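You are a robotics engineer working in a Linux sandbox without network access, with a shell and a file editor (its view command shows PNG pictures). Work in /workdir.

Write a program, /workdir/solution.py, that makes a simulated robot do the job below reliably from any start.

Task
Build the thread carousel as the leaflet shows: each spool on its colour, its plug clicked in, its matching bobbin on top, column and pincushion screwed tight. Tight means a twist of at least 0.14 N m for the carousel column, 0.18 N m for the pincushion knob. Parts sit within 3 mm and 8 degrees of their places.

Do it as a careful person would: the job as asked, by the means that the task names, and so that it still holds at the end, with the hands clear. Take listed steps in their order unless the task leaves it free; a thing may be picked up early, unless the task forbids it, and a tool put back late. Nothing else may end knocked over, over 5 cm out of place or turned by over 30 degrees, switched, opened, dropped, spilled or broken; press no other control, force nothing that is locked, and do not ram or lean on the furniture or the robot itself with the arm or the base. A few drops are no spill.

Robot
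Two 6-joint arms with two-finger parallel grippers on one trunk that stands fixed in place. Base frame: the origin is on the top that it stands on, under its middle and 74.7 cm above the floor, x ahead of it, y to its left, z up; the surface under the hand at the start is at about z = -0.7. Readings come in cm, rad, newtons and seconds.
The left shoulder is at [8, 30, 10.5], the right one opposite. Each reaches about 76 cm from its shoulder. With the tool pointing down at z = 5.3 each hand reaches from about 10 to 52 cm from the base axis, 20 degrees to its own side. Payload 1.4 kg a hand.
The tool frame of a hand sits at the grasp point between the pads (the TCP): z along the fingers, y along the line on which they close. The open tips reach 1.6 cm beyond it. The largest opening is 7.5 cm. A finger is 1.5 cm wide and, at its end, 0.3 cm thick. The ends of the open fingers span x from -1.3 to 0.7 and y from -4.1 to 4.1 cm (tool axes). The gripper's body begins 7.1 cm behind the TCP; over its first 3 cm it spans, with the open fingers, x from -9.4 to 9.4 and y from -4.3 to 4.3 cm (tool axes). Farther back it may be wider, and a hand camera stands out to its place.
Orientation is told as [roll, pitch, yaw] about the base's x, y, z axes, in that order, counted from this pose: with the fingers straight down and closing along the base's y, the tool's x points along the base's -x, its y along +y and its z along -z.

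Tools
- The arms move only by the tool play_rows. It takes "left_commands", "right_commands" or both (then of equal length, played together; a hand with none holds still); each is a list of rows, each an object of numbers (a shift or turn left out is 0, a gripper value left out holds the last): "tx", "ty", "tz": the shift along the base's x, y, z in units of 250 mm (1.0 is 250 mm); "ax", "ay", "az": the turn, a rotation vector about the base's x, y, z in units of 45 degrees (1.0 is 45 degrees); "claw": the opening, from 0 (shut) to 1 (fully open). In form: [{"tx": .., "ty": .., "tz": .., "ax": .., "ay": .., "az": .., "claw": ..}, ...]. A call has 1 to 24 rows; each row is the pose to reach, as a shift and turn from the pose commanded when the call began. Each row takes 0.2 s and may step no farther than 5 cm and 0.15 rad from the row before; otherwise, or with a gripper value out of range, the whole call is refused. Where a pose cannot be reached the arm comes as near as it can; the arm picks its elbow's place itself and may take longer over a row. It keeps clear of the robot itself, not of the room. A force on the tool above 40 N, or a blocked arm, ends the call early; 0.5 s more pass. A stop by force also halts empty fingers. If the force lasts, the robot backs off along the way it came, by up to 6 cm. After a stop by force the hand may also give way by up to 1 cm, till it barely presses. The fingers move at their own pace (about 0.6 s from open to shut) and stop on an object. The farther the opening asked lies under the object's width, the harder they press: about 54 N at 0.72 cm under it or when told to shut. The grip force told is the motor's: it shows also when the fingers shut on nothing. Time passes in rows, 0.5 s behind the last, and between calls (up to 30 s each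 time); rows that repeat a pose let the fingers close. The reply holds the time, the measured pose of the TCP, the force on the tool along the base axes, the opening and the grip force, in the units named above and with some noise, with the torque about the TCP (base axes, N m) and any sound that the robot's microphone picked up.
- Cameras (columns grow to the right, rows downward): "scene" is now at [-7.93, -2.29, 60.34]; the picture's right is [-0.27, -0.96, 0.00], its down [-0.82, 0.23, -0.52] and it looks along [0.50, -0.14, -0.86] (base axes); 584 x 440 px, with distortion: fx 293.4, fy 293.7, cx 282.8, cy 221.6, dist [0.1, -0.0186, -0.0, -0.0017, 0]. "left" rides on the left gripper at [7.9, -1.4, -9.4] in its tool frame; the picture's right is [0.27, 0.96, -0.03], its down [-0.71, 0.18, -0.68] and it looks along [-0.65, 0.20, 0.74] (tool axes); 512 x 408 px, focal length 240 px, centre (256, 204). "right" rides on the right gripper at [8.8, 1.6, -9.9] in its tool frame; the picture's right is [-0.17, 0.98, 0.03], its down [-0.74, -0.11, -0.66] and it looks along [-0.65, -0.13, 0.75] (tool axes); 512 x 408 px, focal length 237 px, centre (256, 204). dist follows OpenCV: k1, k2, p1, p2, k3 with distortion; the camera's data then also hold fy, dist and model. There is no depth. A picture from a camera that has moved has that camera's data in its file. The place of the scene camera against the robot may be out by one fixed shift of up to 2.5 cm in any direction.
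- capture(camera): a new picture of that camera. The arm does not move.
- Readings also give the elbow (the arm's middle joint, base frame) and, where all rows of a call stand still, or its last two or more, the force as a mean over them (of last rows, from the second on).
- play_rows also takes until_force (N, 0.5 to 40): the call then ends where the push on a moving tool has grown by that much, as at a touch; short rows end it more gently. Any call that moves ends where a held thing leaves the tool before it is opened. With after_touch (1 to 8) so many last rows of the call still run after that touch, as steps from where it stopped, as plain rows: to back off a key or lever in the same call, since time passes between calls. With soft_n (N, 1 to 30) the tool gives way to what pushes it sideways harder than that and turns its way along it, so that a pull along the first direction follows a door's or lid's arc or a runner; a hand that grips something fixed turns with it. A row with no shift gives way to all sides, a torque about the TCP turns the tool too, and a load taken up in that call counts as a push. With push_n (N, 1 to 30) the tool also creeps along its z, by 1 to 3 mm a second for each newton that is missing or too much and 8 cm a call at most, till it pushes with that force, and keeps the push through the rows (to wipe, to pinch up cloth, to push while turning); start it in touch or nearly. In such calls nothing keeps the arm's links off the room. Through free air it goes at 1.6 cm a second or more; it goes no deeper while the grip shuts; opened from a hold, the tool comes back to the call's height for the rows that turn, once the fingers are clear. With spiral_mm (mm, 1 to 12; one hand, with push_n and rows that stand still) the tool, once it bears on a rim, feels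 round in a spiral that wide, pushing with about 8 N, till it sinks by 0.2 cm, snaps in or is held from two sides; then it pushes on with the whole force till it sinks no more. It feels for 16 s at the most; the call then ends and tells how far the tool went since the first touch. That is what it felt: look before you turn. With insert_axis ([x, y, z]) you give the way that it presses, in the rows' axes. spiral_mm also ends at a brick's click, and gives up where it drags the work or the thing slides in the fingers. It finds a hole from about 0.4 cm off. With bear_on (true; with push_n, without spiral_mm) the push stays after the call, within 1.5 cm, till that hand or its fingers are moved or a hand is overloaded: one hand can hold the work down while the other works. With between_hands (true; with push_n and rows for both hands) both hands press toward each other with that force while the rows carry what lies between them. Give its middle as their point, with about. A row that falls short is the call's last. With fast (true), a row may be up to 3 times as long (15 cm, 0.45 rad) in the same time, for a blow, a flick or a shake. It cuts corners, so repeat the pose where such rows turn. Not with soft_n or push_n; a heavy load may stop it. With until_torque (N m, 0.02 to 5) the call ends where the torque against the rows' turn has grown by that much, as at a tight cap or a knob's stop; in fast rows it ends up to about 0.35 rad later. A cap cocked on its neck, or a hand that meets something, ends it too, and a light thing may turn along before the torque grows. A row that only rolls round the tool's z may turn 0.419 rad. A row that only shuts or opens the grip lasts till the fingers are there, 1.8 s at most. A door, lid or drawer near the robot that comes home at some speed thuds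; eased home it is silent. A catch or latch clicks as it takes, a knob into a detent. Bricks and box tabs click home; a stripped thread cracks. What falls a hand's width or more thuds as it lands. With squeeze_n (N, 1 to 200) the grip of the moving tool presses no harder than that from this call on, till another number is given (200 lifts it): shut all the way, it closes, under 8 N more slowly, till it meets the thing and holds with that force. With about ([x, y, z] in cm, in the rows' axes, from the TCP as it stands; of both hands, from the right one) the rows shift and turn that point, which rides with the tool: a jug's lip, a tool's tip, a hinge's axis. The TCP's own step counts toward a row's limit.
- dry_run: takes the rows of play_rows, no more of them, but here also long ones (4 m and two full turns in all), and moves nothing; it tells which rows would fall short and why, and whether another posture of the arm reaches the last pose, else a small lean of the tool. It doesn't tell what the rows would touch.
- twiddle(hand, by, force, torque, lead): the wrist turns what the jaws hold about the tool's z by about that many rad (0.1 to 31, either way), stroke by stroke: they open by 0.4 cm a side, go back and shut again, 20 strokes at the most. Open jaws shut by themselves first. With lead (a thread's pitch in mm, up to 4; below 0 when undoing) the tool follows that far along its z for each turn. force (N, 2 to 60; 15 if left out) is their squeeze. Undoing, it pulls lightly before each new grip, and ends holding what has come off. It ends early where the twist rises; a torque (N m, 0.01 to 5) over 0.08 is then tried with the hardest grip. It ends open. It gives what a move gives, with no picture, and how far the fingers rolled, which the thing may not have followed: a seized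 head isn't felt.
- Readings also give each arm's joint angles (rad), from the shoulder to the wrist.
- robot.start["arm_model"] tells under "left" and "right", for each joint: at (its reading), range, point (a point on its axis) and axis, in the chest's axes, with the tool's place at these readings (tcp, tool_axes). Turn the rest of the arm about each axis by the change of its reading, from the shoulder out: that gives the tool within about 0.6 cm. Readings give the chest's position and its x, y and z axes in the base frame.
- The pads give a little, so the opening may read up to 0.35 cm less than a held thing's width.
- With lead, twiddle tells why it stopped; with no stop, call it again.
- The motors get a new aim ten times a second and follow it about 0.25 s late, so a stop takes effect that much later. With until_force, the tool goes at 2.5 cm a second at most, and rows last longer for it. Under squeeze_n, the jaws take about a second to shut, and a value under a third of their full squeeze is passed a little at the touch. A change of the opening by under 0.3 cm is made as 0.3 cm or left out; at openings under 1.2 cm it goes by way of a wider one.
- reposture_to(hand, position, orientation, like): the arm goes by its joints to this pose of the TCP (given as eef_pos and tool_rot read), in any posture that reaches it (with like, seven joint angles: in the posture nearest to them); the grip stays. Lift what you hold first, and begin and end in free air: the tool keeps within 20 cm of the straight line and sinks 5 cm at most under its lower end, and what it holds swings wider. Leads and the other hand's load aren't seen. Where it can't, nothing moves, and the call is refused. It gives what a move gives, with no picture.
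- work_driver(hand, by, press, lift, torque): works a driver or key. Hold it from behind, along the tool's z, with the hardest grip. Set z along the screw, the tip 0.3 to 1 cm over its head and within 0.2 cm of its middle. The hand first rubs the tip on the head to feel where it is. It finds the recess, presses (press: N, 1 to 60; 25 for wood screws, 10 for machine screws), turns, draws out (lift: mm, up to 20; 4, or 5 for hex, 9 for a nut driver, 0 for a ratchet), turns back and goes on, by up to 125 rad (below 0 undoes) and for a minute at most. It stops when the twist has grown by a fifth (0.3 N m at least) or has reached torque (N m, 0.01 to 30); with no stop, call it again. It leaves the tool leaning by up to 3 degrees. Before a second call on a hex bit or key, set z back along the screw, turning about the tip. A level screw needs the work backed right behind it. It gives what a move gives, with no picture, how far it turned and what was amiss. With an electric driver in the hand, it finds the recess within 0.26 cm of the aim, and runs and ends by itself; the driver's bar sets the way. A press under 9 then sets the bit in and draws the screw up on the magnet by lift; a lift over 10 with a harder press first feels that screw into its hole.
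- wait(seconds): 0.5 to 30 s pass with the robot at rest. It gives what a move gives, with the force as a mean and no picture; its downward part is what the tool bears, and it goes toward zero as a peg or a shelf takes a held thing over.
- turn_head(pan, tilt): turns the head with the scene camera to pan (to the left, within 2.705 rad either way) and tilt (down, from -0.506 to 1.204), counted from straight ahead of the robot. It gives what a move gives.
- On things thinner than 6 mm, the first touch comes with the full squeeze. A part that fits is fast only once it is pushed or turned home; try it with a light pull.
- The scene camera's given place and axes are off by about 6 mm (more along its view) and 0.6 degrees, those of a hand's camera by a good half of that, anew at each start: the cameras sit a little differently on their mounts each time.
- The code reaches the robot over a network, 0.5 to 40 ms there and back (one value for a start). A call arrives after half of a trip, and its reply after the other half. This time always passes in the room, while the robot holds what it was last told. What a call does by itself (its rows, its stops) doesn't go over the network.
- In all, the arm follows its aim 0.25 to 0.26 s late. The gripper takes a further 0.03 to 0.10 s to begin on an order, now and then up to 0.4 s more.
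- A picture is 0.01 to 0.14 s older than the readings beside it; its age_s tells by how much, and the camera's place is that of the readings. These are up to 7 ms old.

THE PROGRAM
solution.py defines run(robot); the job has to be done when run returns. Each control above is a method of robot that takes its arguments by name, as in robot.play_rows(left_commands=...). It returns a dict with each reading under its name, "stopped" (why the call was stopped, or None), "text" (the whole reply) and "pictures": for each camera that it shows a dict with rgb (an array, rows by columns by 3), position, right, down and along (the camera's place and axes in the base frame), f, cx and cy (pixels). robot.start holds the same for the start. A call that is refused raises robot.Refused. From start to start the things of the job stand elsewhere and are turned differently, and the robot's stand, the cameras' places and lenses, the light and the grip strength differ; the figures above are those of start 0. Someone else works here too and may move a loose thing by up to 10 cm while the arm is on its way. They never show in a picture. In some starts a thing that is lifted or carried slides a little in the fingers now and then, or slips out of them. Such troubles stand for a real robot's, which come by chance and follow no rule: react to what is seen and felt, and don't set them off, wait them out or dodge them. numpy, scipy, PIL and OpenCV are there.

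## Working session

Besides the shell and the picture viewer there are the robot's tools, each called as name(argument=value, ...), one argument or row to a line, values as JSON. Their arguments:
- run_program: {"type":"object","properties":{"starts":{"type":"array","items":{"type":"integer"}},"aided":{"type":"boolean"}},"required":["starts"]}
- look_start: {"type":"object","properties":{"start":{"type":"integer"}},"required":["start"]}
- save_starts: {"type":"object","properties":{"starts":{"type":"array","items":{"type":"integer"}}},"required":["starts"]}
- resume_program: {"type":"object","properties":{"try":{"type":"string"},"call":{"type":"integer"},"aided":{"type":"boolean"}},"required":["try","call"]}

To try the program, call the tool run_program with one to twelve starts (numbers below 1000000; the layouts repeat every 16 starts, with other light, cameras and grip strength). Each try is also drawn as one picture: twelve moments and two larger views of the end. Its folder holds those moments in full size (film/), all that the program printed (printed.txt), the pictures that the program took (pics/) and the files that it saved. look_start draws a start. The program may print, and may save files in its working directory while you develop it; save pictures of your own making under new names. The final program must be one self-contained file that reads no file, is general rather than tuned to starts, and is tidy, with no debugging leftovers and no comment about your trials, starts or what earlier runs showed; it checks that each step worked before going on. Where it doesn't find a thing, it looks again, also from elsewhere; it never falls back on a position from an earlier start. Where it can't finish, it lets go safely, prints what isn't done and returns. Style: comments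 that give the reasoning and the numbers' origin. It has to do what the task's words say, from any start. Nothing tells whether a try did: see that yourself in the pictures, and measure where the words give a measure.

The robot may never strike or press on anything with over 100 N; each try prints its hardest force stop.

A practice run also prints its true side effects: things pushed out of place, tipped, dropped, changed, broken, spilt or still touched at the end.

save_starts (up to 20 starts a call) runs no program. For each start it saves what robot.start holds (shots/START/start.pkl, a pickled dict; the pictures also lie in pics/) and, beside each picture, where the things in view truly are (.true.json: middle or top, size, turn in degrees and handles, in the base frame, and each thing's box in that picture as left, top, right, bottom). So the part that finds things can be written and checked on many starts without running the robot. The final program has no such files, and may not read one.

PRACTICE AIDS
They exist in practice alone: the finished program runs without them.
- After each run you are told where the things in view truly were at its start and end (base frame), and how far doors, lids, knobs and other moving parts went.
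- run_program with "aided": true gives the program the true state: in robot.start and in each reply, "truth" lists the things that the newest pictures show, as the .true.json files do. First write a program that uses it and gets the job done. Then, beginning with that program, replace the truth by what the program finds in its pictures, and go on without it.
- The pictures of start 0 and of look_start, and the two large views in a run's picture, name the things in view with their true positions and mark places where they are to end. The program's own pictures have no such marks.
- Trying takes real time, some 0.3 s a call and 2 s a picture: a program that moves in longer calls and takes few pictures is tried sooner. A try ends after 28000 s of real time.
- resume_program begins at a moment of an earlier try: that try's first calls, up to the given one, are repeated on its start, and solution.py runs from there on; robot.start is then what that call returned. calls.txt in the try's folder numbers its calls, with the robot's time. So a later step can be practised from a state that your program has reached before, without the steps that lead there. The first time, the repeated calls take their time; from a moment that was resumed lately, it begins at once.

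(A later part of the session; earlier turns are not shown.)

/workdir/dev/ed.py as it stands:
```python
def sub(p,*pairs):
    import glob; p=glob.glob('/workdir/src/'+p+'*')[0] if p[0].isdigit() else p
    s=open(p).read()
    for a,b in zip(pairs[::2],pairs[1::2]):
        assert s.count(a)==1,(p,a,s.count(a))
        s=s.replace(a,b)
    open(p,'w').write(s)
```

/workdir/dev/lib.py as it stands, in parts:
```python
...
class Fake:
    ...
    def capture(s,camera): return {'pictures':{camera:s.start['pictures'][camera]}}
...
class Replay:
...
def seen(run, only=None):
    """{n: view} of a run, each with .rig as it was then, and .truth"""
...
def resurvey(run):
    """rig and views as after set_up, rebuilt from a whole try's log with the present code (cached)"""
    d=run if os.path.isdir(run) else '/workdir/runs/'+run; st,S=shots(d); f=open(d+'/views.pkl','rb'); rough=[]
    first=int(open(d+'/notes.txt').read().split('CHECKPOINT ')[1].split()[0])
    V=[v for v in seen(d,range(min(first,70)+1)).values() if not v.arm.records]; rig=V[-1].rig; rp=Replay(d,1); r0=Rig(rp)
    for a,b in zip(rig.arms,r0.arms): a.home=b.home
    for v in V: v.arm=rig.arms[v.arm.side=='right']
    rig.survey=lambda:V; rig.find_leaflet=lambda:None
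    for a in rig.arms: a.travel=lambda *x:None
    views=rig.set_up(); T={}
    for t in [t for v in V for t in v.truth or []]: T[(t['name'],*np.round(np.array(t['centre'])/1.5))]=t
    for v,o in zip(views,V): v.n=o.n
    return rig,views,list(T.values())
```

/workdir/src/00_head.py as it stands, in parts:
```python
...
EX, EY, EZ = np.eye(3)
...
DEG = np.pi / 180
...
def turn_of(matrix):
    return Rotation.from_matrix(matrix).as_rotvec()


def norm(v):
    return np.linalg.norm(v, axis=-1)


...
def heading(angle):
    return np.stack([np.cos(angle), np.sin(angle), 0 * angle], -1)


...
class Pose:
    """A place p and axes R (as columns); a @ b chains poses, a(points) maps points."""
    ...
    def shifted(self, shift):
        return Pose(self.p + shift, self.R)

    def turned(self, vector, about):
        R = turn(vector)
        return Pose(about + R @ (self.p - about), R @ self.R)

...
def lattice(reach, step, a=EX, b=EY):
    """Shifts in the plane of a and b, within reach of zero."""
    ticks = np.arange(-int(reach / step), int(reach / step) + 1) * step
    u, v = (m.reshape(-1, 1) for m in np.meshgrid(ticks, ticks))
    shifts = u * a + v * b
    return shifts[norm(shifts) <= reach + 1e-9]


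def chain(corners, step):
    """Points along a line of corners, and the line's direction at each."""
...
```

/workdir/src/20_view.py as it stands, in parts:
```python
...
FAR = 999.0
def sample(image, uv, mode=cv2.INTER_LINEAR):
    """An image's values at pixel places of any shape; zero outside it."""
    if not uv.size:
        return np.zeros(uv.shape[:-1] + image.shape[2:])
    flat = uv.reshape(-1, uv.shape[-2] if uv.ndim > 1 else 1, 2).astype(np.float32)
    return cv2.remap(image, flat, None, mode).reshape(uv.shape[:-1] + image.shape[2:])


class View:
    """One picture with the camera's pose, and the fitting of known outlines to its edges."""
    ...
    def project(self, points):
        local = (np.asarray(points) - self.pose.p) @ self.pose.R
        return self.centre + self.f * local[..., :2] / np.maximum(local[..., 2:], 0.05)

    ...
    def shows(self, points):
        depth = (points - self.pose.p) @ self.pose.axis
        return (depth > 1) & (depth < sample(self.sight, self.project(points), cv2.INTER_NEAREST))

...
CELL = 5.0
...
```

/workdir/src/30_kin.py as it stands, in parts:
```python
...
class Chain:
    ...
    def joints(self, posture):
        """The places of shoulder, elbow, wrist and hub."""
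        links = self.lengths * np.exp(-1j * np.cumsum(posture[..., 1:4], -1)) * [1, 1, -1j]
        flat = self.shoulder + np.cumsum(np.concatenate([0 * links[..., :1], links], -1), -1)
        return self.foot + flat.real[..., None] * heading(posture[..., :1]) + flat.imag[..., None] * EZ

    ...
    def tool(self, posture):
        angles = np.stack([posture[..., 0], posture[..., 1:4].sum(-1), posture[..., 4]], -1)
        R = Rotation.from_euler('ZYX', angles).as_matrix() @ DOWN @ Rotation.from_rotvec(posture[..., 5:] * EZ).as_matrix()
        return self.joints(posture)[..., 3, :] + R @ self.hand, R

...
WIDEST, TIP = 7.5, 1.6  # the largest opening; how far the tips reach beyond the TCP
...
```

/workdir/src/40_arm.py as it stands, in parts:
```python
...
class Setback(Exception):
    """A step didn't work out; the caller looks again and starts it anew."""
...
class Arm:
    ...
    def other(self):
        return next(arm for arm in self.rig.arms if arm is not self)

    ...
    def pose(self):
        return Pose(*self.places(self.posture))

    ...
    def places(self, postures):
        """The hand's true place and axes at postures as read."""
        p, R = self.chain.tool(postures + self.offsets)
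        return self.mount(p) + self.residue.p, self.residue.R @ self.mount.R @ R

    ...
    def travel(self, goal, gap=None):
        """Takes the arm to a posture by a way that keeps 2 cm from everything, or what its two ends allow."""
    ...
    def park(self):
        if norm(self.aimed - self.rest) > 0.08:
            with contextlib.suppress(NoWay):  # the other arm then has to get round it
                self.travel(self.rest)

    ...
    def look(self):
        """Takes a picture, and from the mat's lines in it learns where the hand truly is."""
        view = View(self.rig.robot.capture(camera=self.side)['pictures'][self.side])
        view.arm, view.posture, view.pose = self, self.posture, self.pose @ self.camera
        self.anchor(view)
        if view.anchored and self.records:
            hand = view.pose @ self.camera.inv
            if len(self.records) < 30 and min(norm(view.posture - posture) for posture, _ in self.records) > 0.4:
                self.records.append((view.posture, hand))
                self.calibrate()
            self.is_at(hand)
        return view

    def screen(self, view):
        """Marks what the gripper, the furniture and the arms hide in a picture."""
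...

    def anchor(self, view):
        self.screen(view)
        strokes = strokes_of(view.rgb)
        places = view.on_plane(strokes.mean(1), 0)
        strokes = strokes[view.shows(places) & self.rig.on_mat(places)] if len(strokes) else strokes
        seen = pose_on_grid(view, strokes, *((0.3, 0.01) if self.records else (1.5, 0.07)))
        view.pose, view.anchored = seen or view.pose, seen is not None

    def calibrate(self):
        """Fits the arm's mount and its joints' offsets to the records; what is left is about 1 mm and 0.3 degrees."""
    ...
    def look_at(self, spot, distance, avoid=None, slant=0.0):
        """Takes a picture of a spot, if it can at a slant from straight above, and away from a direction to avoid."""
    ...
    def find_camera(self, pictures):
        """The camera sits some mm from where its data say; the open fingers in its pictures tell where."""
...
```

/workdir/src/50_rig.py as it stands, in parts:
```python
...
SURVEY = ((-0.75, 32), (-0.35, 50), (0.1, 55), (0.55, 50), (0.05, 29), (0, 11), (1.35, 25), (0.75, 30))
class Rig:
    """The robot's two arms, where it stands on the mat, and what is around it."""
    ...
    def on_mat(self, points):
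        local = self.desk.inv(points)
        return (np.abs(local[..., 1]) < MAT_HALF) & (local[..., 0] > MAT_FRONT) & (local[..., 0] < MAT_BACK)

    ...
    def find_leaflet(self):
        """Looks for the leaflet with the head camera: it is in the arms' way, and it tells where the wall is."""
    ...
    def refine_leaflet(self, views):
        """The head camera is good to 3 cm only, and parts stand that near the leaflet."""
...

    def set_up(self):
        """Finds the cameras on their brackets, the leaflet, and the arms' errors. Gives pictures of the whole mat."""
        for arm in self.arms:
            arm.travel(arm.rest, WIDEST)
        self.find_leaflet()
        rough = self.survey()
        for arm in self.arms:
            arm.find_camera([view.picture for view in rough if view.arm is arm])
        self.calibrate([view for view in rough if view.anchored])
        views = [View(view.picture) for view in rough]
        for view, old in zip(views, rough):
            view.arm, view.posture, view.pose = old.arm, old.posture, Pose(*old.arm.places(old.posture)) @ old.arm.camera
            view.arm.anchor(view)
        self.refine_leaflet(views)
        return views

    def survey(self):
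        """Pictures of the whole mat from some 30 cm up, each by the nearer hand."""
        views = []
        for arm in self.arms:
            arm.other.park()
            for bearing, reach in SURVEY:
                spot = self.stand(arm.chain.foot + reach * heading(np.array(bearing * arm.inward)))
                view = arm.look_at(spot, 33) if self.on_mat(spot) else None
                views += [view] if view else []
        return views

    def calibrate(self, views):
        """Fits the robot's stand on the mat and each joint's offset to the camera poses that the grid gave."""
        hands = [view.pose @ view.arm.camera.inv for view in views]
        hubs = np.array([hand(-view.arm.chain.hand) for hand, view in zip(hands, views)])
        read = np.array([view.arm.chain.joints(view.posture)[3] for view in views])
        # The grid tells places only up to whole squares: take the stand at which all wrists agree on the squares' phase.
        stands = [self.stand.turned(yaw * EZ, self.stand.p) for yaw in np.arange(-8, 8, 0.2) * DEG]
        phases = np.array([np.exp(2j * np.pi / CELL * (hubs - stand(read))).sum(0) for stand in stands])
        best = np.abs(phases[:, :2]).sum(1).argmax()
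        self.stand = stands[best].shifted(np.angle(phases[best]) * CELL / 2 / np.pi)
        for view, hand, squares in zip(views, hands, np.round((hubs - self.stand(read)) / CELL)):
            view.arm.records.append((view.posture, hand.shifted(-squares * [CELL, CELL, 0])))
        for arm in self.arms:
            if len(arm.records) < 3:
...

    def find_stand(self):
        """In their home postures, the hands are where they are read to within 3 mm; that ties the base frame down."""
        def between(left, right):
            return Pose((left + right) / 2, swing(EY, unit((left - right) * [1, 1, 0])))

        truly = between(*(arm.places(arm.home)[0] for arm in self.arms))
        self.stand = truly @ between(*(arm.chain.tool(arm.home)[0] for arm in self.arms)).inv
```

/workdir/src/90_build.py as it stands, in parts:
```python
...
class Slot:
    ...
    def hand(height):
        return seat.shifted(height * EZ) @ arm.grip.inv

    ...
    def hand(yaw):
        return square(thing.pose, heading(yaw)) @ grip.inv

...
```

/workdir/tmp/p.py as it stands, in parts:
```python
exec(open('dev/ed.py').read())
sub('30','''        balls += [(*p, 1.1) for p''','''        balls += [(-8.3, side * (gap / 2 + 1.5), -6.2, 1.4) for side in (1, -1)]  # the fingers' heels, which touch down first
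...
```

```bash
cd /workdir && cat > tmp/alias.py <<'E'
exec(open('/workdir/dev/lib.py').read())
def note(*a): pass
def rough(d):
    V=[v for v in seen(d,range(71)).values() if not v.arm.records]; rig=V[-1].rig; r0=Rig(Replay(d,1))
    for a,b in zip(rig.arms,r0.arms): a.home=b.home
    for v in V: v.arm=rig.arms[v.arm.side=='right']
    for arm in rig.arms: arm.find_camera([v.picture for v in V if v.arm is arm])
    return rig,V
if __name__=='__main__':
  out={}
  for d in sorted(glob.glob('runs/0[23][1358]_*'))[int(sys.argv[1])::2]:
    if not os.path.exists(d+'/views.pkl') or d[5:8] in('021','023','025'): continue
    rig,V=rough(d); views=[v for v in V if v.anchored]
    hands = [view.pose @ view.arm.camera.inv for view in views]
    hubs = np.array([hand(-view.arm.chain.hand) for hand, view in zip(hands, views)])
    read = np.array([view.arm.chain.joints(view.posture)[3] for view in views])
    Y=np.arange(-8, 8, 0.2); stands = [rig.stand.turned(yaw*DEG * EZ, rig.stand.p) for yaw in Y]
    W=np.array([np.exp(2j * np.pi / CELL * (hubs - stand(read))) for stand in stands])
    L=np.array([v.arm.side=='left' for v in views])
    s=np.abs(W.mean(1)[:,:2]).mean(1); pk=[k for k in range(len(s)) if s[k]==s[max(k-5,0):k+6].max()]; pk=sorted(pk,key=lambda k:-s[k])[:2]
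    each=[Y[np.abs(W[:,m].mean(1)[:,:2]).mean(1).argmax()].round(1) for m in (L,~L)]
    print(d[5:],L.sum(),(~L).sum(),len(V),'yaw0 %.1f'%(turn_of(rig.stand.R)[2]/DEG),[(float(Y[k].round(1)),float(s[k].round(2))) for k in pk],*each,flush=True)
E
python3 tmp/alias.py 0 > tmp/a0.txt 2>&1 & python3 tmp/alias.py 1 > tmp/a1.txt 2>&1; wait; sort tmp/a0.txt tmp/a1.txt
```

```text
028_start20 7 6 13 yaw0 6.9 [(-3.8, 0.97), (-7.4, 0.55)] -4.2 -4.2
028_start21 7 6 13 yaw0 3.3 [(3.2, 0.97), (-8.0, 0.23)] 3.0 3.4
028_start22 7 4 11 yaw0 -2.8 [(1.6, 0.88), (-2.4, 0.55)] 0.6 0.6
028_start23 7 6 13 yaw0 0.8 [(1.4, 0.86), (7.8, 0.2)] 0.8 1.0
028_start45 7 6 13 yaw0 0.3 [(0.2, 0.97), (-7.2, 0.21)] 1.0 0.4
031_start64 5 6 11 yaw0 10.2 [(0.0, 0.9), (-4.2, 0.33)] -0.8 -0.4
031_start65 7 6 13 yaw0 3.9 [(1.6, 0.95), (5.2, 0.55)] 2.0 2.0
031_start72 5 6 11 yaw0 -16.9 [(1.0, 0.91), (5.0, 0.44)] 2.2 1.6
031_start73 7 4 11 yaw0 0.3 [(0.8, 0.97), (-8.0, 0.19)] 0.6 0.4
031_start74 7 6 13 yaw0 6.9 [(-0.8, 0.97), (2.8, 0.47)] -0.8 -0.6
031_start75 6 6 12 yaw0 -10.9 [(4.8, 0.91), (1.6, 0.74)] 3.4 3.8
031_start76 6 6 12 yaw0 -2.7 [(1.0, 0.96), (-2.8, 0.51)] 0.4 0.8
031_start77 7 6 13 yaw0 0.5 [(0.0, 0.96), (7.8, 0.25)] 0.8 0.0
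031_start78 7 6 13 yaw0 7.9 [(1.0, 0.92), (4.4, 0.62)] 2.0 2.0
031_start79 7 6 13 yaw0 14.0 [(-2.4, 0.72), (1.2, 0.63)] -0.6 -0.6
033_start45 7 6 13 yaw0 0.3 [(0.2, 0.96), (-7.2, 0.22)] 1.0 0.2
033_start75 6 6 12 yaw0 -10.9 [(4.8, 0.91), (1.6, 0.75)] 3.4 3.8
033_start77 7 6 13 yaw0 0.5 [(0.0, 0.96), (-7.6, 0.26)] 1.0 0.0
033_start80 5 6 11 yaw0 11.4 [(-1.0, 0.89), (-5.2, 0.3)] -2.0 -1.4
033_start81 7 6 13 yaw0 3.8 [(1.6, 0.95), (5.2, 0.56)] 1.8 2.0
033_start82 7 4 11 yaw0 4.5 [(-2.6, 0.95), (0.8, 0.72)] -1.6 -1.8
033_start83 7 6 13 yaw0 10.4 [(-2.0, 0.81), (1.8, 0.52)] 0.0 -1.0
033_start84 7 6 13 yaw0 5.9 [(-3.0, 0.97), (-6.6, 0.54)] -3.0 -3.4
033_start85 7 6 13 yaw0 3.4 [(3.2, 0.97), (-8.0, 0.21)] 3.0 3.2
033_start86 7 4 11 yaw0 -3.4 [(2.0, 0.89), (-1.8, 0.54)] 1.0 1.2
033_start87 7 6 13 yaw0 0.7 [(1.4, 0.87), (-2.6, 0.39)] 0.8 1.0
033_start88 5 6 11 yaw0 -17.1 [(1.2, 0.92), (5.6, 0.5)] 2.6 1.8
035_start104 5 6 11 yaw0 -16.9 [(1.2, 0.91), (5.2, 0.45)] 2.4 1.6
035_start77 7 6 13 yaw0 0.5 [(0.0, 0.96), (-7.6, 0.26)] 0.8 0.0
035_start83 7 6 13 yaw0 10.4 [(-1.8, 0.81), (1.8, 0.52)] 0.0 -1.0
035_start89 7 4 11 yaw0 0.4 [(0.8, 0.97), (7.8, 0.24)] 0.6 0.4
035_start90 7 6 13 yaw0 6.9 [(-0.8, 0.97), (2.6, 0.46)] -0.8 -0.6
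035_start91 6 6 12 yaw0 -10.2 [(4.4, 0.84), (0.8, 0.67)] 2.8 3.2
035_start92 6 6 12 yaw0 -3.0 [(1.4, 0.97), (-2.6, 0.58)] 0.8 1.2
035_start93 7 6 13 yaw0 0.6 [(-0.2, 0.97), (-7.6, 0.27)] 0.6 0.0
035_start94 7 6 13 yaw0 7.8 [(1.2, 0.94), (4.6, 0.56)] 1.8 2.0
035_start95 7 5 12 yaw0 14.1 [(0.8, 0.66), (-2.4, 0.66)] -0.8 -1.0
035_start98 7 4 11 yaw0 4.1 [(-2.4, 0.87), (-8.0, 0.27)] -1.4 -1.4
035_start99 7 6 13 yaw0 9.8 [(-1.4, 0.81), (2.2, 0.55)] 0.6 -0.4
```

```bash
cd /workdir && dev/s 035_start83 035_start89 035_start91 035_start99 035_start104
```

```text
== 035_start83
62 follow plug .01 [.01 . -.] .63 True 
73 SEEK plug 2 .78 [14.03 -19.33 .85] [.11 -.99 -.1] [28.64 21.67 .85] 
299 plan plug 7.30 right 1.64 .54 90.0 .0 [27.64 -39.65 .94] 
324 plan plug 5.54 right 1.95 3.59 -60.0 .0 None 
348 align 0 [-.13 -.36 -.04] [.01 .03 1.] [.13 .4 -.01] @yellow plug
419 plan plug 4.52 right 2.02 .95 99.44 .18 [18.95 10.6 .94] 
425 reply play_rows None {'right hand out of reach, approached as far as the arm can': "row 4 (row 4: the arm would meet the robot's b @blue plug
425 SETBACK the right arm stopped: row 4 (row 4: the arm would meet the robot's body; short by .5 cm and .03 rad) 
432 plan plug 4.50 right 1.92 .94 106.69 .02 [15.48 13.05 .94] 
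438 reply play_rows None {'right hand out of reach, approached as far as the arm can': "row 4 (row 4: the arm would meet the robot's b @blue plug
438 SETBACK the right arm stopped: row 4 (row 4: the arm would meet the robot's body; short by .3 cm and .03 rad) 
445 plan plug 5.69 right 2.08 .82 106.60 .02 [15.48 13.05 .94] 
451 reply play_rows None {'right hand out of reach, approached as far as the arm can': "row 4 (row 4: the arm would meet the robot's b @blue plug
451 SETBACK the right arm stopped: row 4 (row 4: the arm would meet the robot's body; short by .6 cm and .05 rad) 
458 plan plug 6.46 right 2.37 2.00 121.21 -.89 [13.15 -8.67 .94] 
470 SETBACK the fingers missed the plug 
485 SEEK plug 1 .85 [23.75 -4.41 .85] [-.77 -.63 -.1] [14.02 -19.36 .85] 
488 plan plug 6.26 right 2.31 2.50 -89.53 .98 [14.06 3.67 .94] 
511 plan plug 4.28 left 2.32 1.95 60.0 .0 None 
515 REVIEW plug [.85 -7.56 -.] 
515 SETBACK the plug has been moved 
525 plan plug 5.20 left .60 .45 90.0 .0 [28.62 42.72 .94] 
549 plan plug 4.81 left 1.83 .78 100.0 .0 [37.49 44.25 .94] 
916 height yellow bobbin .0 .0 
922 height green bobbin .0 .0 
== 035_start89
59 reply play_rows None {'left hand out of reach, approached as far as the arm can': "row 2 (row 2: the arm would meet the robot's bo @column
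59 SETBACK the left arm stopped: row 2 (row 2: the arm would meet the robot's body; short by 1.0 cm and .01 rad) 
70 reply play_rows None {'left hand out of reach, approached as far as the arm can': "row 2 (row 2: the arm would meet the robot's bo @column
70 SETBACK the left arm stopped: row 2 (row 2: the arm would meet the robot's body; short by 1.1 cm and .01 rad) 
290 plan plug 4.03 left 1.8 .42 80.0 .0 [15.3 -3.53 .94] 
337 align 0 [-.57 -.64 2.49] [.04 .01 1.] [.14 .06 -.24] @red plug
343 align 0 [. -.16 -.] [.01 -.01 1.] [.13 .02 -.25] @red plug
571 push 27 .42 [.5, .6, 23.7] [-.52 .46 -.98] ['snap'] 
647 lower 0 [.27 -.16 1.29] .85 [.5, -.2, 2.7] @green bobbin
648 lower .25 [.42 -.28 1.28] .85 [3.1, -1.7, 4.3] @green bobbin
652 lower 0 [.34 -.13 1.23] .85 [-3.3, 2.3, .6] @green bobbin
653 lower .25 [.46 -.22 1.23] .85 [-1.5, 1.3, 2.6] @green bobbin
656 align -.16 [.19 .01 -.14] [.01 -. 1.] [-.02 .02 -.01] @green bobbin
923 height green bobbin .0 -.0 
== 035_start91
104 follow plug .15 [-.52 1.48 -.] 151.73 True 
132 follow plug .87 [.2 -.44 -.] 172.00 True 
132 SEEK plug 15 .85 [19.81 -51.87 .85] [-.4 .91 -.1] [14.53 13.02 .85] 
295 plan blue spool 4.72 right 2.60 1.97 -50.0 .0 [13.04 8.13 2.25] 
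298 follow blue spool .34 [.79 -.67 -.] .00 False 
298 SETBACK the blue spool is not where it was 
302 SEEK blue spool 1 .86 [63.48 -38.76 2.25] [-. -. 1.] [63.48 -38.78 2.25] 
302 plan blue spool 4.81 right 2.71 1.97 -50.0 .0 [13.04 8.13 2.25] 
327 REVIEW blue spool [.98 -1.33 -.] 
327 SETBACK the blue spool has been moved 
585 reply play_rows None {'right hand out of reach, approached as far as the arm can': "row 3 (row 3: the arm would meet the robot's b @blue plug
585 SETBACK the right arm stopped: row 3 (row 3: the arm would meet the robot's body; short by .9 cm and .03 rad) 
608 follow plug .36 [-.01 .03 -.] .06 True 
618 align 0 [-.03 .07 .09] [. . 1.] [.13 .01 -.24] @blue plug
620 lower 0 [-1.08 -.64 -1.85] 1.0 [-1.1, .4, 2.6] @blue plug
620 SETBACK the plug has gone down beside its post 
652 sighted blue spool .13 [-.07 . -.] 
652 SETBACK the blue spool does not show in its place 
661 height blue spool .0 .0 
666 sighted blue spool -.03 [.01 .02 1.71] 
666 height blue spool -.03 1.70 
670 sighted blue spool .04 [-. .01 .26] 
670 height blue spool .04 .25 
670 SETBACK the blue spool is not on its post 
673 REVIEW blue bobbin [-1.1 .22 -.] 
673 SEEK blue spool 1 .66 [25.76 14.18 1.65] [.76 -.65 -.] [24.01 -2.3 4.25] 
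694 settle 1 [.37 . .05] [4.7, 6.6, .9] 
1030 height green bobbin .0 .0 
1033 height blue bobbin .0 .0 
== 035_start99
76 SEEK plug 4 .80 [14.04 -19.32 .85] [.13 -.99 -.1] None 
318 plan plug 6.41 left .64 .65 -90.0 .0 [12.63 -5.72 .94] 
342 plan plug 5.01 right 1.78 3.22 -60.0 .0 None 
359 carousel .43 [-.06 .04 -.] [.14 -.62 -.55] True @yellow plug
359 align 0 [.13 -.38 -.04] [.04 .01 1.] [-.2 .45 -.11] @yellow plug
380 push 27 .43 [.1, 1.4, 24.7] [-.13 -.29 -.44] [] 
381 push 32 .43 [1.1, .7, 27.6] [-.12 -.43 -.79] [] 
382 push 37 .43 [-1.3, -.8, 31.2] [-.44 -.62 -1.31] ['snap'] 
390 follow plug .85 [.12 -.08 .] 173.64 True 
390 plan plug 4.42 right 1.80 .77 86.01 .05 [18.92 10.6 .94] 
406 SLID plug .63 .63 [-.11 .01 -.08] [-.02 -.11 -.38] 1.63 
462 plan plug 4.11 right 1.64 .65 96.51 .01 [18.92 10.6 .94] 
471 reply play_rows None {'right hand out of reach, approached as far as the arm can': "row 3 (row 3: the arm would meet the robot's b @blue plug
471 SETBACK the right arm stopped: row 3 (row 3: the arm would meet the robot's body; short by .7 cm and .03 rad) 
479 follow plug .34 [-.01 -.05 .] .08 True 
479 SETBACK the plug is not where it was 
492 SEEK plug 1 .79 [14.02 -19.31 .85] [.13 -.99 -.1] [14. -19.31 .85] 
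495 plan plug 5.04 right 1.88 .79 96.29 .00 [20.08 -13.56 .94] 
502 reply play_rows None {'right hand out of reach, approached as far as the arm can': "row 3 (row 3: the arm would meet the robot's b @blue plug
502 SETBACK the right arm stopped: row 3 (row 3: the arm would meet the robot's body; short by .5 cm and .01 rad) 
509 follow plug .32 [-. -.01 .] 2.20 True 
509 SETBACK the plug is not where it was 
522 follow plug .80 [.08 .18 -.] 179.22 True 
522 SEEK plug 1 .80 [14.02 -19.31 .85] [.11 -.99 -.1] [14.02 -19.34 .85] 
525 plan plug 5.77 right 2.47 1.68 92.66 .34 [18.92 10.6 .94] 
532 reply play_rows None {'right hand out of reach, approached as far as the arm can': "row 3 (row 3: the arm would meet the robot's b @blue plug
532 SETBACK the right arm stopped: row 3 (row 3: the arm would meet the robot's body; short by .9 cm and .03 rad) 
539 follow plug .38 [-.02 -.02 .] .84 True 
539 plan plug 6.80 right 2.96 2.26 130.10 -.95 [14.04 3.66 .94] 
551 reply play_rows None {'right hand out of reach, approached as far as the arm can': "row 2 (row 2: the arm would meet the robot's b @blue plug
551 SETBACK the right arm stopped: row 2 (row 2: the arm would meet the robot's body; short by .3 cm and .01 rad) 
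560 plan plug 8.35 right 2.62 .67 96.43 .01 [13.14 -8.68 .94] 
569 reply play_rows None {'right hand out of reach, approached as far as the arm can': "row 4 (row 4: the arm would meet the robot's b @blue plug
569 SETBACK the right arm stopped: row 4 (row 4: the arm would meet the robot's body; short by .7 cm and .07 rad) 
577 follow plug .36 [.15 -.23 .] 171.01 True 
577 plan plug 7.10 right 2.47 2.18 -66.02 .93 [13.14 -8.68 .94] 
592 grip plug .07 .13 [-. .01 -.] [1.93 .61 -.45] 1.73 
600 follow plug .81 [1.16 .07 -.09] 135.01 True 
600 plan plug 7.51 right 3.10 1.03 80.0 .0 [23.03 -13.05 .94] 
== 035_start104
204 REVIEW yellow spool [-6.81 -.54 -.] 
204 SETBACK the yellow spool has been moved 
211 REVIEW yellow spool [-1.41 -.09 -.] 
211 SETBACK the yellow spool has been moved 
239 lower 0 [.31 .03 2.35] 1.95 [-2.6, -.9, 3.3] @yellow spool
282 lower 0 [.33 -.27 2.36] 1.95 [7.0, -5.7, 6.6] @green spool
283 lower .25 [.25 -.43 2.35] 1.95 [1.2, -1.1, 3.2] @green spool
308 settle 1 [.02 .06 -.42] [-.6, 1.9, -1.4] 
309 settle 2 [.01 .01 .45] [3.6, -4.2, 2.1] 
325 plan plug 6.47 right 1.48 .84 96.43 .01 [17.58 -9.92 .94] 
350 plan plug 4.33 right 1.73 2.60 -60.0 .0 None 
359 follow plug .40 [-.02 .03 -.] .13 True 
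415 settle 2 [-.14 -.13 -.37] [2.6, -.8, -1.8] 
431 push 27 .44 [1.0, .0, 25.2] [-.31 -.12 -.3] [] 
432 push 32 .44 [-1.8, -1.5, 28.2] [-.38 -.15 -.71] [] 
433 push 37 .44 [-.1, -.9, 31.6] [-.44 -.16 -.76] [] 
434 push 42 .44 [-1.6, -.6, 35.6] [-.48 -.22 -.84] [] 
445 SETBACK the yellow plug sits 6 mm too high 
461 push 27 .44 [.3, 1.2, 24.6] [-.33 -.27 -.56] [] 
462 push 32 .44 [1.3, -.6, 28.3] [-.37 -.23 -1.] [] 
463 push 37 .44 [-4.3, -2.6, 28.9] [-.59 -.32 -1.41] ['snap'] 
471 plan plug 4.17 right .79 .40 90.0 .0 [21.25 -7.79 .94] 
606 settle 2 [-.08 .23 .41] [2.0, 2.6, .2] 
675 settle 2 [-.16 -.05 -.41] [-7.7, 9.2, -5.2] 
684 lower 0 [.21 -.32 1.25] .85 [-.2, .6, 2.0] @green bobbin
685 lower .25 [.1 -.48 1.29] .85 [-2.1, 1.7, 1.2] @green bobbin
776 settle 1 [.25 -.19 .4] [-2.5, .3, -.7] 
789 lower 0 [.11 .15 1.02] .9 [-1.1, -.1, .5] @knob
795 lower 0 [.19 -.04 1.04] .9 [-2.7, -.9, 1.4] @knob
799 align -.16 [.1 .07 -.13] [. -. 1.] @knob
805 lower 0 [.12 .07 1.02] .9 [-.2, .3, 2.3] @knob
808 align .16 [-.36 -.07 .09] [-. -. 1.] @knob
813 lower 0 [.06 .09 1.08] .9 [2.1, .3, 2.2] @knob
823 lower 0 [.09 .1 1.04] .9 [1.0, .8, 2.7] @knob
826 align -.32 [.31 .11 -.05] [. -. 1.] @knob
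982 height yellow bobbin .0 -.0 
986 height blue bobbin .0 -.0 
```

```bash
cd /workdir && dev/s 035_start77 035_start90 035_start92 035_start93 035_start94 035_start98; grep -h dry_run runs/035_start95/notes.txt | cut -c1-220 | tail -8; cat tmp/body.py | head -50
```

```text
== 035_start77
82 reply play_rows stopped in row 3 (right hand): the held thing left the tool; the commanded pose is now the measured one {'stopped  @column
82 SETBACK the column slipped out of the fingers 
88 SEEK column 1 .73 [36.27 -38.57 1.53] [-1. .07 -.02] [34.33 -38.5 1.55] 
277 plan plug 4.83 right 1.27 .90 -100.0 .0 [11.61 8.8 .94] 
385 align 0 [.13 -.19 2.93] [-.01 -.01 1.] [-.04 -.07 -.28] @yellow plug
387 align 0 [.05 .05 -.17] [-. -.01 1.] [-.08 -.11 -.28] @yellow plug
481 follow plug .71 [.15 -.08 -.] 13.18 True 
481 plan plug 5.69 right 2.32 1.82 108.87 .82 [36.3 -38.85 .94] 
499 grip plug .13 .18 [.02 -.01 .01] [-.23 .2 -.24] 1.72 
508 follow plug .88 [-.12 .04 -.09] 154.96 True 
547 align 0 [-.38 .53 2.85] [.05 -.03 1.] [.04 -.01 -.29] @blue plug
673 lower 0 [.33 -.2 1.3] .85 [.2, -1.2, 2.2] @blue bobbin
674 lower .25 [.38 -.48 1.29] .85 [-1.0, 2.8, 1.4] @blue bobbin
750 lower 0 [.04 .19 1.14] .9 [-3.7, -1.8, -.4] @knob
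754 lower 0 [.08 .09 1.17] .9 [1.3, .0, 2.9] @knob
757 align -.16 [.12 .08 -.05] [.01 -. 1.] @knob
760 lower 0 [.12 -.02 1.15] .9 [.2, 1.2, 2.9] @knob
763 align .16 [-.4 -.18 -.08] [-. .01 1.] @knob
768 lower 0 [.24 .01 1.21] .9 [5.7, 3.5, 5.1] @knob
774 lower 0 [.09 .12 1.17] .9 [.3, -.4, 2.5] @knob
777 align -.32 [.37 .19 -.02] [. . 1.] @knob
916 height yellow bobbin .0 .0 
== 035_start90
314 align 0 [-.05 -.73 2.43] [-. .02 1.] [-.09 .02 -.28] @red plug
316 align 0 [.02 .04 .08] [-. . 1.] [-.04 .02 -.23] @red plug
454 follow plug .87 [-.03 .07 -.] 179.19 True 
454 plan plug 4.90 right .73 .55 110.0 .0 [26.95 -36.98 .94] 
614 lower 0 [.18 -.42 1.36] .85 [-.2, 1.1, 2.8] @blue bobbin
809 height yellow bobbin .0 -.0 
== 035_start92
62 follow thimble .68 [.11 .1 .15] 151.20 True 
62 SEEK thimble 2 .54 [13.23 -17.47 1.] [. . 1.] None 
184 settle 2 [.02 .04 -.44] [.8, -1.6, -.8] 
233 follow green spool .06 [.86 .41 -.] .00 True 
233 SETBACK the green spool is not where it was 
241 SEEK green spool 1 .73 [36.57 29.33 2.25] [. . 1.] [40.96 35.41 2.25] 
286 align 0 [.42 .09 3.08] [. -. 1.] [.05 .06 -.23] @blue spool
339 follow plug .4 [.04 .07 -.] .76 True 
423 follow plug .39 [-.01 -.04 -.] .12 True 
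492 follow plug .38 [-.13 .18 -.09] 4.30 True 
549 follow plug .40 [. -.03 -.] .18 True 
738 SLID dish .43 .59 [.17 -.01 .13] [.04 -1.29 -.02] 5.7 
738 align 0 [-.62 .22 2.33] [-.01 -.03 1.] [.24 .21 -.08] @dish
741 align 0 [.15 -.21 -.08] [. . 1.] [.24 .2 -.07] @dish
776 lower 0 [.05 -.22 1.09] .9 [.3, .7, 1.9] @knob
779 settle 1 [.06 .17 -.46] [-1.7, 1.4, -2.4] 
944 height green bobbin .0 -.0 
951 height thimble .0 -.0 
956 height knob .0 -.0 
== 035_start93
212 settle 1 [.13 -.04 .38] [8.9, -6.0, 3.0] 
220 settle 1 [.1 .01 .55] [-6.1, 4.1, -1.8] 
274 plan plug 4.78 right 1.33 .92 -100.0 .0 [11.57 8.73 .94] 
344 plan plug 4.30 right .56 .55 80.0 .0 [23.75 -3.09 .94] 
489 follow plug .61 [. -.12 -.] 167.72 True 
489 plan plug 5.75 right 2.54 1.82 107.66 .88 [36.3 -38.9 .94] 
508 grip plug .03 .20 [.07 . .05] [-.64 .29 .18] 1.78 
516 follow plug .89 [-.27 -.13 -.09] 143.09 True 
540 follow plug .77 [-.21 -.49 -.09] 5.67 True 
545 REVIEW knob None 
672 lower 0 [.28 -.2 1.26] .85 [-.9, .3, 1.8] @green bobbin
762 REVIEW knob None 
762 follow knob .11 [.92 .05 -.] .0 True 
762 SETBACK the knob is not where it was 
771 SEEK knob 1 .87 [13.5 -13.63 2.47] [. -. 1.] [17.83 -22.23 2.47] 
790 lower 0 [.09 .07 1.13] .9 [-2.1, -1.2, 2.2] @knob
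796 lower 0 [.11 .17 1.21] .9 [1.7, .2, 2.8] @knob
799 align -.16 [.12 .04 -.1] [. . 1.] @knob
935 height yellow bobbin .0 .0 
== 035_start94
191 settle 1 [.19 .05 .55] [2.5, -2.4, .4] 
194 settle 1 [-.02 .17 -.39] [3.7, -4.3, 1.4] 
367 align 0 [.05 -.13 -.21] [-. . 1.] [-.04 .12 -.24] @yellow plug
458 push 27 .42 [.7, .4, 23.7] [-.5 .14 -.8] [] 
459 push 32 .42 [2.0, -2.2, 27.2] [-.57 .15 -1.33] [] 
460 push 37 .42 [1.5, -1.3, 31.5] [-.58 .22 -1.48] [] 
461 push 42 .42 [1.7, -1.2, 34.8] [-.67 .57 -2.24] ['snap'] 
470 follow plug .90 [-.01 .21 -.] 173.51 True 
574 settle 1 [-.06 .07 -.41] [.0, -.1, -1.2] 
575 settle 2 [.07 -.18 .44] [5.0, -5.4, 2.7] 
611 settle 2 [-.08 -.11 -.36] [6.4, 5.7, 3.5] 
642 lower 0 [.26 -.01 1.3] .85 [4.1, -1.5, 5.1] @blue bobbin
740 settle 2 [.01 -.09 .36] [-4.4, 5.3, -4.5] 
873 height yellow bobbin .0 .0 
879 height blue bobbin .0 .0 
== 035_start98
318 plan plug 4.16 left .49 .41 90.0 .0 [15.9 2.16 .94] 
342 plan plug 6.24 left .41 .55 90.0 .0 [23.43 38.49 .94] 
408 plan plug 8.02 left .42 .57 -100.0 .0 [18.53 11.27 .94] 
434 plan plug 6.82 left .84 5.97 -65.0 .0 None 
700 lower 0 [.21 -.06 1.05] .9 [5.2, -.8, 3.0] @knob
704 lower 0 [.23 -.01 1.05] .9 [-.1, 1.1, 1.9] @knob
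707 align -.16 [.21 -.11 .] [.01 .01 1.] @knob
822 height yellow bobbin .0 .0 
826 height blue bobbin .0 .0 
[192 303s]    reply dry_run None {'left hand would fall short': "row 3, 4, 5, 6, 7, 8 (row 3: the arm would meet the robot's body; short by 0.7 cm and 0.0 rad; no clear posture reaches the last pose from here; it does wi
[196 309s]    reply dry_run None {'left hand would fall short': "row 8 (row 8: the arm would meet the robot's body; short by 0.9 cm and 0.0 rad; no clear posture reaches the last pose from here; it does with the tool tur
[200 315s]    reply dry_run None {'left hand would fall short': "row 8 (row 8: the arm would meet the robot's body; short by 0.8 cm and 0.0 rad; no clear posture reaches the last pose from here; it does with the tool tur
[222 350s]    reply dry_run None {'left hand would fall short': "row 8 (row 8: the arm would meet the robot's body; short by 0.8 cm and 0.0 rad; no clear posture reaches the last pose from here; it does with the tool tur
[226 357s]    reply dry_run None {'left hand would fall short': "row 8 (row 8: the arm would meet the robot's body; short by 0.8 cm and 0.0 rad; no clear posture reaches the last pose from here; it does with the tool tur
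exec(open('dev/lib.py').read())
import re
rig,slots=ck('031_start77',476); arm=rig.arms[1]
arm.offsets = arm.offsets * 0; arm.residue = Pose(); arm.mount = rig.stand
out=pickle.load(open('runs/034_start77/out.pkl','rb'))
B=[];cnt=collections.Counter(); FREE=[]
for Q,t in out:
    m=re.search(r'short: row ([\d, ]+) \(',t)
    if not m: cnt['free' if 'every' in t else t[:40]]+=1; FREE+=[Q[-1]]*('every' in t); continue
    rows=[int(x) for x in m.group(1).split(',')]
    if rows[0]<5 or 'body' not in t: cnt['early']+=1; continue
    B.append((Q[rows[0]-1]+Q[rows[0]-2])/2)
B=np.array(B); FREE=np.array(FREE); print(len(B),cnt)
```

```bash
cd /workdir && cat dev/ed.py && python3 - <<'E'
exec(open('dev/ed.py').read())
s=open('src/50_rig.py').read()
i=s.index('    def set_up(self):'); j=s.index('    def find_stand(self):')
new='''    def set_up(self):
        """Finds the cameras on their brackets, the leaflet, and the arms' errors. Gives pictures of the whole mat."""
        for arm in self.arms:
            arm.travel(arm.rest, WIDEST)
        self.find_leaflet()
        surveys = [self.survey(arm) for arm in self.arms]
        left, right = map(self.calibrate, self.arms, surveys)
        self.join(left, right)
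        self.refine_leaflet(left + right)
        return left + right

    def survey(self, arm):
        """Pictures of an arm's half of the mat from some 30 cm up."""
        arm.other.park()
        spots = [self.stand(arm.chain.foot + reach * heading(np.array(bearing * arm.inward))) for bearing, reach in SURVEY]
        return [view for spot in spots if self.on_mat(spot) and (view := arm.look_at(spot, 33))]

    def calibrate(self, arm, survey):
        """Fits an arm's errors to the camera poses that the grid gave. Gives the same pictures with their exact poses."""
        rough = [view for view in survey if view.anchored]
        if len(rough) < 3:
            raise Setback(f'the {arm.side} camera does not make out the mat')
        arm.find_camera([view.picture for view in survey])
        hands = [view.pose @ arm.camera.inv for view in rough]
        hubs = np.array([hand(-arm.chain.hand) for hand in hands])
        read = np.array([arm.chain.joints(view.posture)[3] for view in rough])
        # The grid tells places only up to whole squares: take the stand at which all wrists agree on the squares' phase.
        stands = [self.stand.turned(yaw * EZ, self.stand.p) for yaw in np.arange(-9, 9, 0.2) * DEG]
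        phases = np.array([np.exp(2j * np.pi / CELL * (hubs - stand(read))).sum(0) for stand in stands])
        best = np.abs(phases[:, :2]).sum(1).argmax()
        self.stand = stands[best].shifted(np.angle(phases[best]) * CELL / 2 / np.pi)
        for view, hand, squares in zip(rough, hands, np.round((hubs - self.stand(read)) / CELL)):
            arm.records.append((view.posture, hand.shifted(-squares * [CELL, CELL, 0])))
        arm.calibrate()
        return [arm.view_of(view.picture, view.posture) for view in survey]

    def join(self, left, right):
        """Shifts the right arm and its pictures by whole squares, until both hands show the same colours at the same places."""
        spots = self.stand(lattice(30, 0.6) + 35 * EX + EZ)

        def colours(views, spots):
            shown = np.array([view.shows(spots) & (norm(spots - view.pose.p) < 55) for view in views])
            maps = [view.colours(view.sight == FAR) for view in views]
            seen = [sample(np.dstack([m.real, m.imag]), view.project(spots)) for m, view in zip(maps, views)]
            return (seen * shown[..., None]).sum(0) / (shown.sum(0)[:, None] + 0.5)

        shifts, known = lattice(2.3 * CELL, CELL), colours(left, spots)
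        agreement = [np.sum(known * colours(right, spots - shift)) for shift in shifts]
        arm, shift = self.arms[1], shifts[np.argmax(agreement)]
        note('join', shift, np.sort(agreement)[::-1][:3] / np.max(agreement))
        arm.mount = arm.mount.shifted(shift)
        arm.records = [(posture, hand.shifted(shift)) for posture, hand in arm.records]
        for view in right:
            view.pose = view.pose.shifted(shift)
        self.find_stand()
        for arm in self.arms:
            arm.calibrate()

'''
open('src/50_rig.py','w').write(s[:i]+new+s[j:])
sub('40','''        view = View(self.rig.robot.capture(camera=self.side)['pictures'][self.side])
        view.arm, view.posture, view.pose = self, self.posture, self.pose @ self.camera
        self.anchor(view)
''','''        view = self.view_of(self.rig.robot.capture(camera=self.side)['pictures'][self.side], self.posture)
''','''    def anchor(self, view):
        self.screen(view)
''','''    def view_of(self, picture, posture):
        """A picture taken at a posture, with the camera's pose from the mat's lines if they show."""
        view = View(picture)
        view.arm, view.posture, view.pose = self, posture, Pose(*self.places(posture)) @ self.camera
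        self.screen(view)
''','''        view.pose, view.anchored = seen or view.pose, seen is not None
''','''        view.pose, view.anchored = seen or view.pose, seen is not None
        return view
''')
E
python3 - <<'E'
s=open('/workdir/dev/lib.py').read()
s=s.replace("rig.survey=lambda:V;","rig.survey=lambda arm:[v for v in V if v.arm is arm];")
open('/workdir/dev/lib.py','w').write(s)
E
cat > tmp/join.py <<'E'
exec(open('/workdir/dev/lib.py').read())
N=[]
def note(*a): N.append(a)
for d in sorted(glob.glob('runs/03[135]_*'))[int(sys.argv[1])::2]:
    N.clear(); rig,views,T=resurvey(d)
    l,r=[a.places(a.home)[0] for a in rig.arms]; l0,r0=[a.chain.tool(a.home)[0] for a in rig.arms]
    print(d[5:],*N[0][1:],sum(v.anchored for v in views),len(views),'span %.2f'%(norm(l-r)-norm(l0-r0)),flush=True)
E
python3 tmp/join.py 0 > tmp/a0.txt 2>&1 & python3 tmp/join.py 1 > tmp/a1.txt 2>&1; wait; sort tmp/a0.txt tmp/a1.txt
```

```text
def sub(p,*pairs):
    import glob; p=glob.glob('/workdir/src/'+p+'*')[0] if p[0].isdigit() else p
    s=open(p).read()
    for a,b in zip(pairs[::2],pairs[1::2]):
        assert s.count(a)==1,(p,a,s.count(a))
        s=s.replace(a,b)
    open(p,'w').write(s)
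031_start64 [0. 0. 0.] [1.   0.41 0.38] 11 11 span 0.17
031_start65 [0. 0. 0.] [1.   0.26 0.25] 13 13 span 0.12
031_start72 [0. 0. 0.] [1.   0.27 0.25] 11 11 span -0.12
031_start73 [0. 0. 0.] [1.   0.36 0.36] 11 11 span 0.00
031_start74 [0. 0. 0.] [1.   0.32 0.27] 13 13 span 0.16
031_start75 [0. 0. 0.] [1.   0.33 0.32] 12 12 span 0.30
031_start76 [0. 0. 0.] [1.   0.27 0.22] 12 12 span 0.18
031_start77 [0. 0. 0.] [1.   0.36 0.31] 13 13 span -0.19
031_start78 [0. 0. 0.] [1.   0.25 0.24] 13 13 span 0.22
031_start79 [0. 0. 0.] [1.   0.46 0.43] 13 13 span -0.26
033_start45 [0. 0. 0.] [1.   0.31 0.31] 13 13 span -0.18
033_start75 [0. 0. 0.] [1.   0.34 0.33] 12 12 span 0.27
033_start77 [0. 0. 0.] [1.   0.36 0.31] 13 13 span -0.19
033_start80 [0. 0. 0.] [1.   0.48 0.44] 11 11 span 0.18
033_start81 [0. 0. 0.] [1.   0.33 0.28] 13 13 span 0.10
033_start82 [0. 0. 0.] [1.   0.49 0.35] 11 11 span 0.20
033_start83 [0. 0. 0.] [1.   0.35 0.32] 13 13 span -0.06
033_start84 [0. 0. 0.] [1.   0.3  0.29] 13 13 span -0.01
033_start85 [0. 0. 0.] [1.   0.37 0.33] 13 13 span 0.03
033_start86 [0. 0. 0.] [1.   0.45 0.37] 11 11 span -0.16
033_start87 [0. 0. 0.] [1.   0.6  0.37] 13 13 span 0.04
033_start88 [0. 0. 0.] [1.   0.48 0.47] 11 11 span -0.01
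035_start104 [0. 0. 0.] [1.   0.31 0.26] 11 11 span -0.04
035_start77 [0. 0. 0.] [1.   0.36 0.31] 13 13 span -0.18
035_start83 [0. 0. 0.] [1.   0.36 0.31] 13 13 span -0.06
035_start89 [0. 0. 0.] [1.   0.41 0.4 ] 11 11 span 0.00
035_start90 [0. 0. 0.] [1.   0.4  0.32] 13 13 span 0.12
035_start91 [0. 0. 0.] [1.   0.35 0.31] 12 12 span 0.07
035_start92 [0. 0. 0.] [1.   0.27 0.24] 12 12 span 0.16
035_start93 [0. 0. 0.] [1.   0.34 0.3 ] 13 13 span -0.16
035_start94 [0. 0. 0.] [1.   0.26 0.25] 13 13 span 0.18
035_start95 [-5.  0.  0.] [1.   0.32 0.29] 12 12 span -0.21
035_start98 [0. 0. 0.] [1.   0.29 0.23] 11 11 span 0.08
035_start99 [0. 0. 0.] [1.   0.37 0.36] 13 13 span -0.03
```

```bash
cd /workdir && W=150 dev/n 035_start89 | awk -F'[][ ]' '$2>=45 && $2<=85' ; echo; W=150 dev/n 035_start91 | awk -F'[][ ]' '$2>=572 && $2<=655'
```

```text
[46 49s] CHECKPOINT 46 column
[46 49s] plan column 2.868 left 1.916 .952 50.0 .0 None
[54 80s] follow column .73 [.02 -.02 .] .119 True
[56 83s] settle 0 [.01 -.07 .] [1.3, 1.4, -1.2]
[57 83s] follow column .624 [.02 -. -.] .106 True
[59 83s] reply play_rows None {'left hand out of reach, approached as far as the arm can': "row 2 (row 2: the arm would meet the robot's body; short b
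[59 84s] SETBACK the left arm stopped: row 2 (row 2: the arm would meet the robot's body; short by 1.0 cm and .017 rad)
[61 86s] CHECKPOINT 61 column
[61 86s] plan column 2.926 left 1.964 .962 50.0 .0 None
[65 90s] follow column .688 [. -.02 .] .064 True
[67 94s] settle 0 [-.11 .04 -.09] [.1, -8.4, -.2]
[68 94s] follow column .616 [-. .02 -.] .054 True
[70 94s] reply play_rows None {'left hand out of reach, approached as far as the arm can': "row 2 (row 2: the arm would meet the robot's body; short b
[70 95s] SETBACK the left arm stopped: row 2 (row 2: the arm would meet the robot's body; short by 1.1 cm and .017 rad)
[72 96s] CHECKPOINT 72 column
[72 96s] plan column 3.918 right .682 .489 90.0 .0 [45.97 -38.97 1.55]
[81 117s] follow column .815 [-.04 .01 -.] .052 True
[83 121s] settle 0 [-.06 -.01 -.02] [-.7, -1.7, -.2]
[84 121s] follow column .781 [-.01 .01 .] .003 True

[572 943s] settle 0 [-.04 .1 -.03] [-1.0, 2.2, -1.1]
[573 943s] follow plug .628 [-.01 .02 -.] .605 True
[575 946s] settle 0 [.1 .07 .08] [1.0, -1.6, .0]
[575 946s] at grasp [.04 -.12 .07]
[576 948s] gap 1.65 53.3
[581 957s] carousel .812 [-.01 .05 .05] [-.08 -.13 -.32] True
[581 957s] grip plug .84 .84 [-.02 -.02 -.01] [-.37 .18 -.64] 1.65
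[581 957s] align 0 [-.16 -.65 2.17] [.02 .01 1.] [-.04 .06 -.02]
[582 961s] settle 0 [-. -. .06] [.1, -.3, .7]
[583 961s] carousel .824 [-. .01 .05] [-.09 -.14 -.06] True
[583 961s] grip plug .825 .825 [-. -.01 -.] [.04 -.2 .07] 1.65
[583 961s] align 0 [-.07 .01 .04] [.01 . 1.] [-.03 . .01]
[585 964s] reply play_rows None {'right hand out of reach, approached as far as the arm can': "row 3 (row 3: the arm would meet the robot's body; shor
[585 965s] SETBACK the right arm stopped: row 3 (row 3: the arm would meet the robot's body; short by .9 cm and .035 rad)
[592 977s] grip plug .711 .711 [. -. .] [.08 .48 .12] 1.65
[593 980s] settle 0 [.11 .04 .08] [2.0, -.2, .2]
[596 985s] CHECKPOINT 596 blue plug
[601 991s] follow plug .885 [.06 .02 -.] .33 True
[601 991s] plan plug 1.94 right .776 1.164 60.0 .0 None
[605 997s] follow plug .641 [-.12 .02 -.] .214 True
[607 1000s] settle 0 [.02 -.06 -.01] [-.6, .5, -.2]
[608 1000s] follow plug .361 [-.01 .03 -.] .064 True
[610 1004s] settle 0 [. -.1 .03] [5.2, .9, -.5]
[610 1004s] at grasp [.02 .09 .02]
[611 1005s] gap 1.61 54.4
[616 1013s] carousel .756 [.01 -.01 .02] [.12 .02 -.19] True
[616 1013s] grip plug .816 .835 [.05 .03 .04] [-.21 .14 -.36] 1.61
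[616 1013s] align 0 [.3 -.11 2.77] [.01 -.01 1.] [.15 -.03 -.22]
[617 1017s] settle 0 [.05 .09 .13] [-1.5, 3.2, -1.1]
[618 1017s] carousel .769 [. -.02 .01] [. -.05 -.03] True
[618 1017s] grip plug .828 .831 [.01 . .01] [-.03 .35 -.06] 1.61
[618 1017s] align 0 [-.03 .07 .09] [. . 1.] [.13 .01 -.24]
[620 1022s] lower 0 [-1.08 -.64 -1.85] 1.0 [-1.1, .4, 2.6]
[620 1022s] SETBACK the plug has gone down beside its post
[626 1031s] grip plug .644 .644 [-.01 -.02 -.01] [.14 -.7 .24] 1.61
[627 1034s] settle 0 [-.14 -. -.16] [.7, -.1, -.3]
[628 1037s] settle 1 [.06 .03 .05] [-2.6, -.8, -1.6]
[631 1042s] CHECKPOINT 631 blue plug
[636 1047s] follow plug .875 [.38 .07 -.09] .99 True
[636 1047s] plan plug 3.04 right 1.114 1.926 60.0 .0 None
[640 1054s] follow plug .819 [-. -.01 -.] .496 True
[642 1057s] settle 0 [.08 .01 .05] [.0, -.2, -.6]
[643 1057s] follow plug .632 [-.01 . .] .278 True
[645 1060s] settle 0 [.03 -.09 .08] [-1.7, -.2, .2]
[645 1060s] at grasp [.02 .08 .08]
[646 1062s] gap 1.68 54.6
[652 1070s] carousel .767 [.01 . .01] [.09 -.02 .03] True
[652 1070s] grip plug .864 .864 [. .01 .] [.47 .78 .82] 1.68
[652 1070s] sighted blue spool .132 [-.07 . -.]
[652 1070s] SETBACK the blue spool does not show in its place
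```

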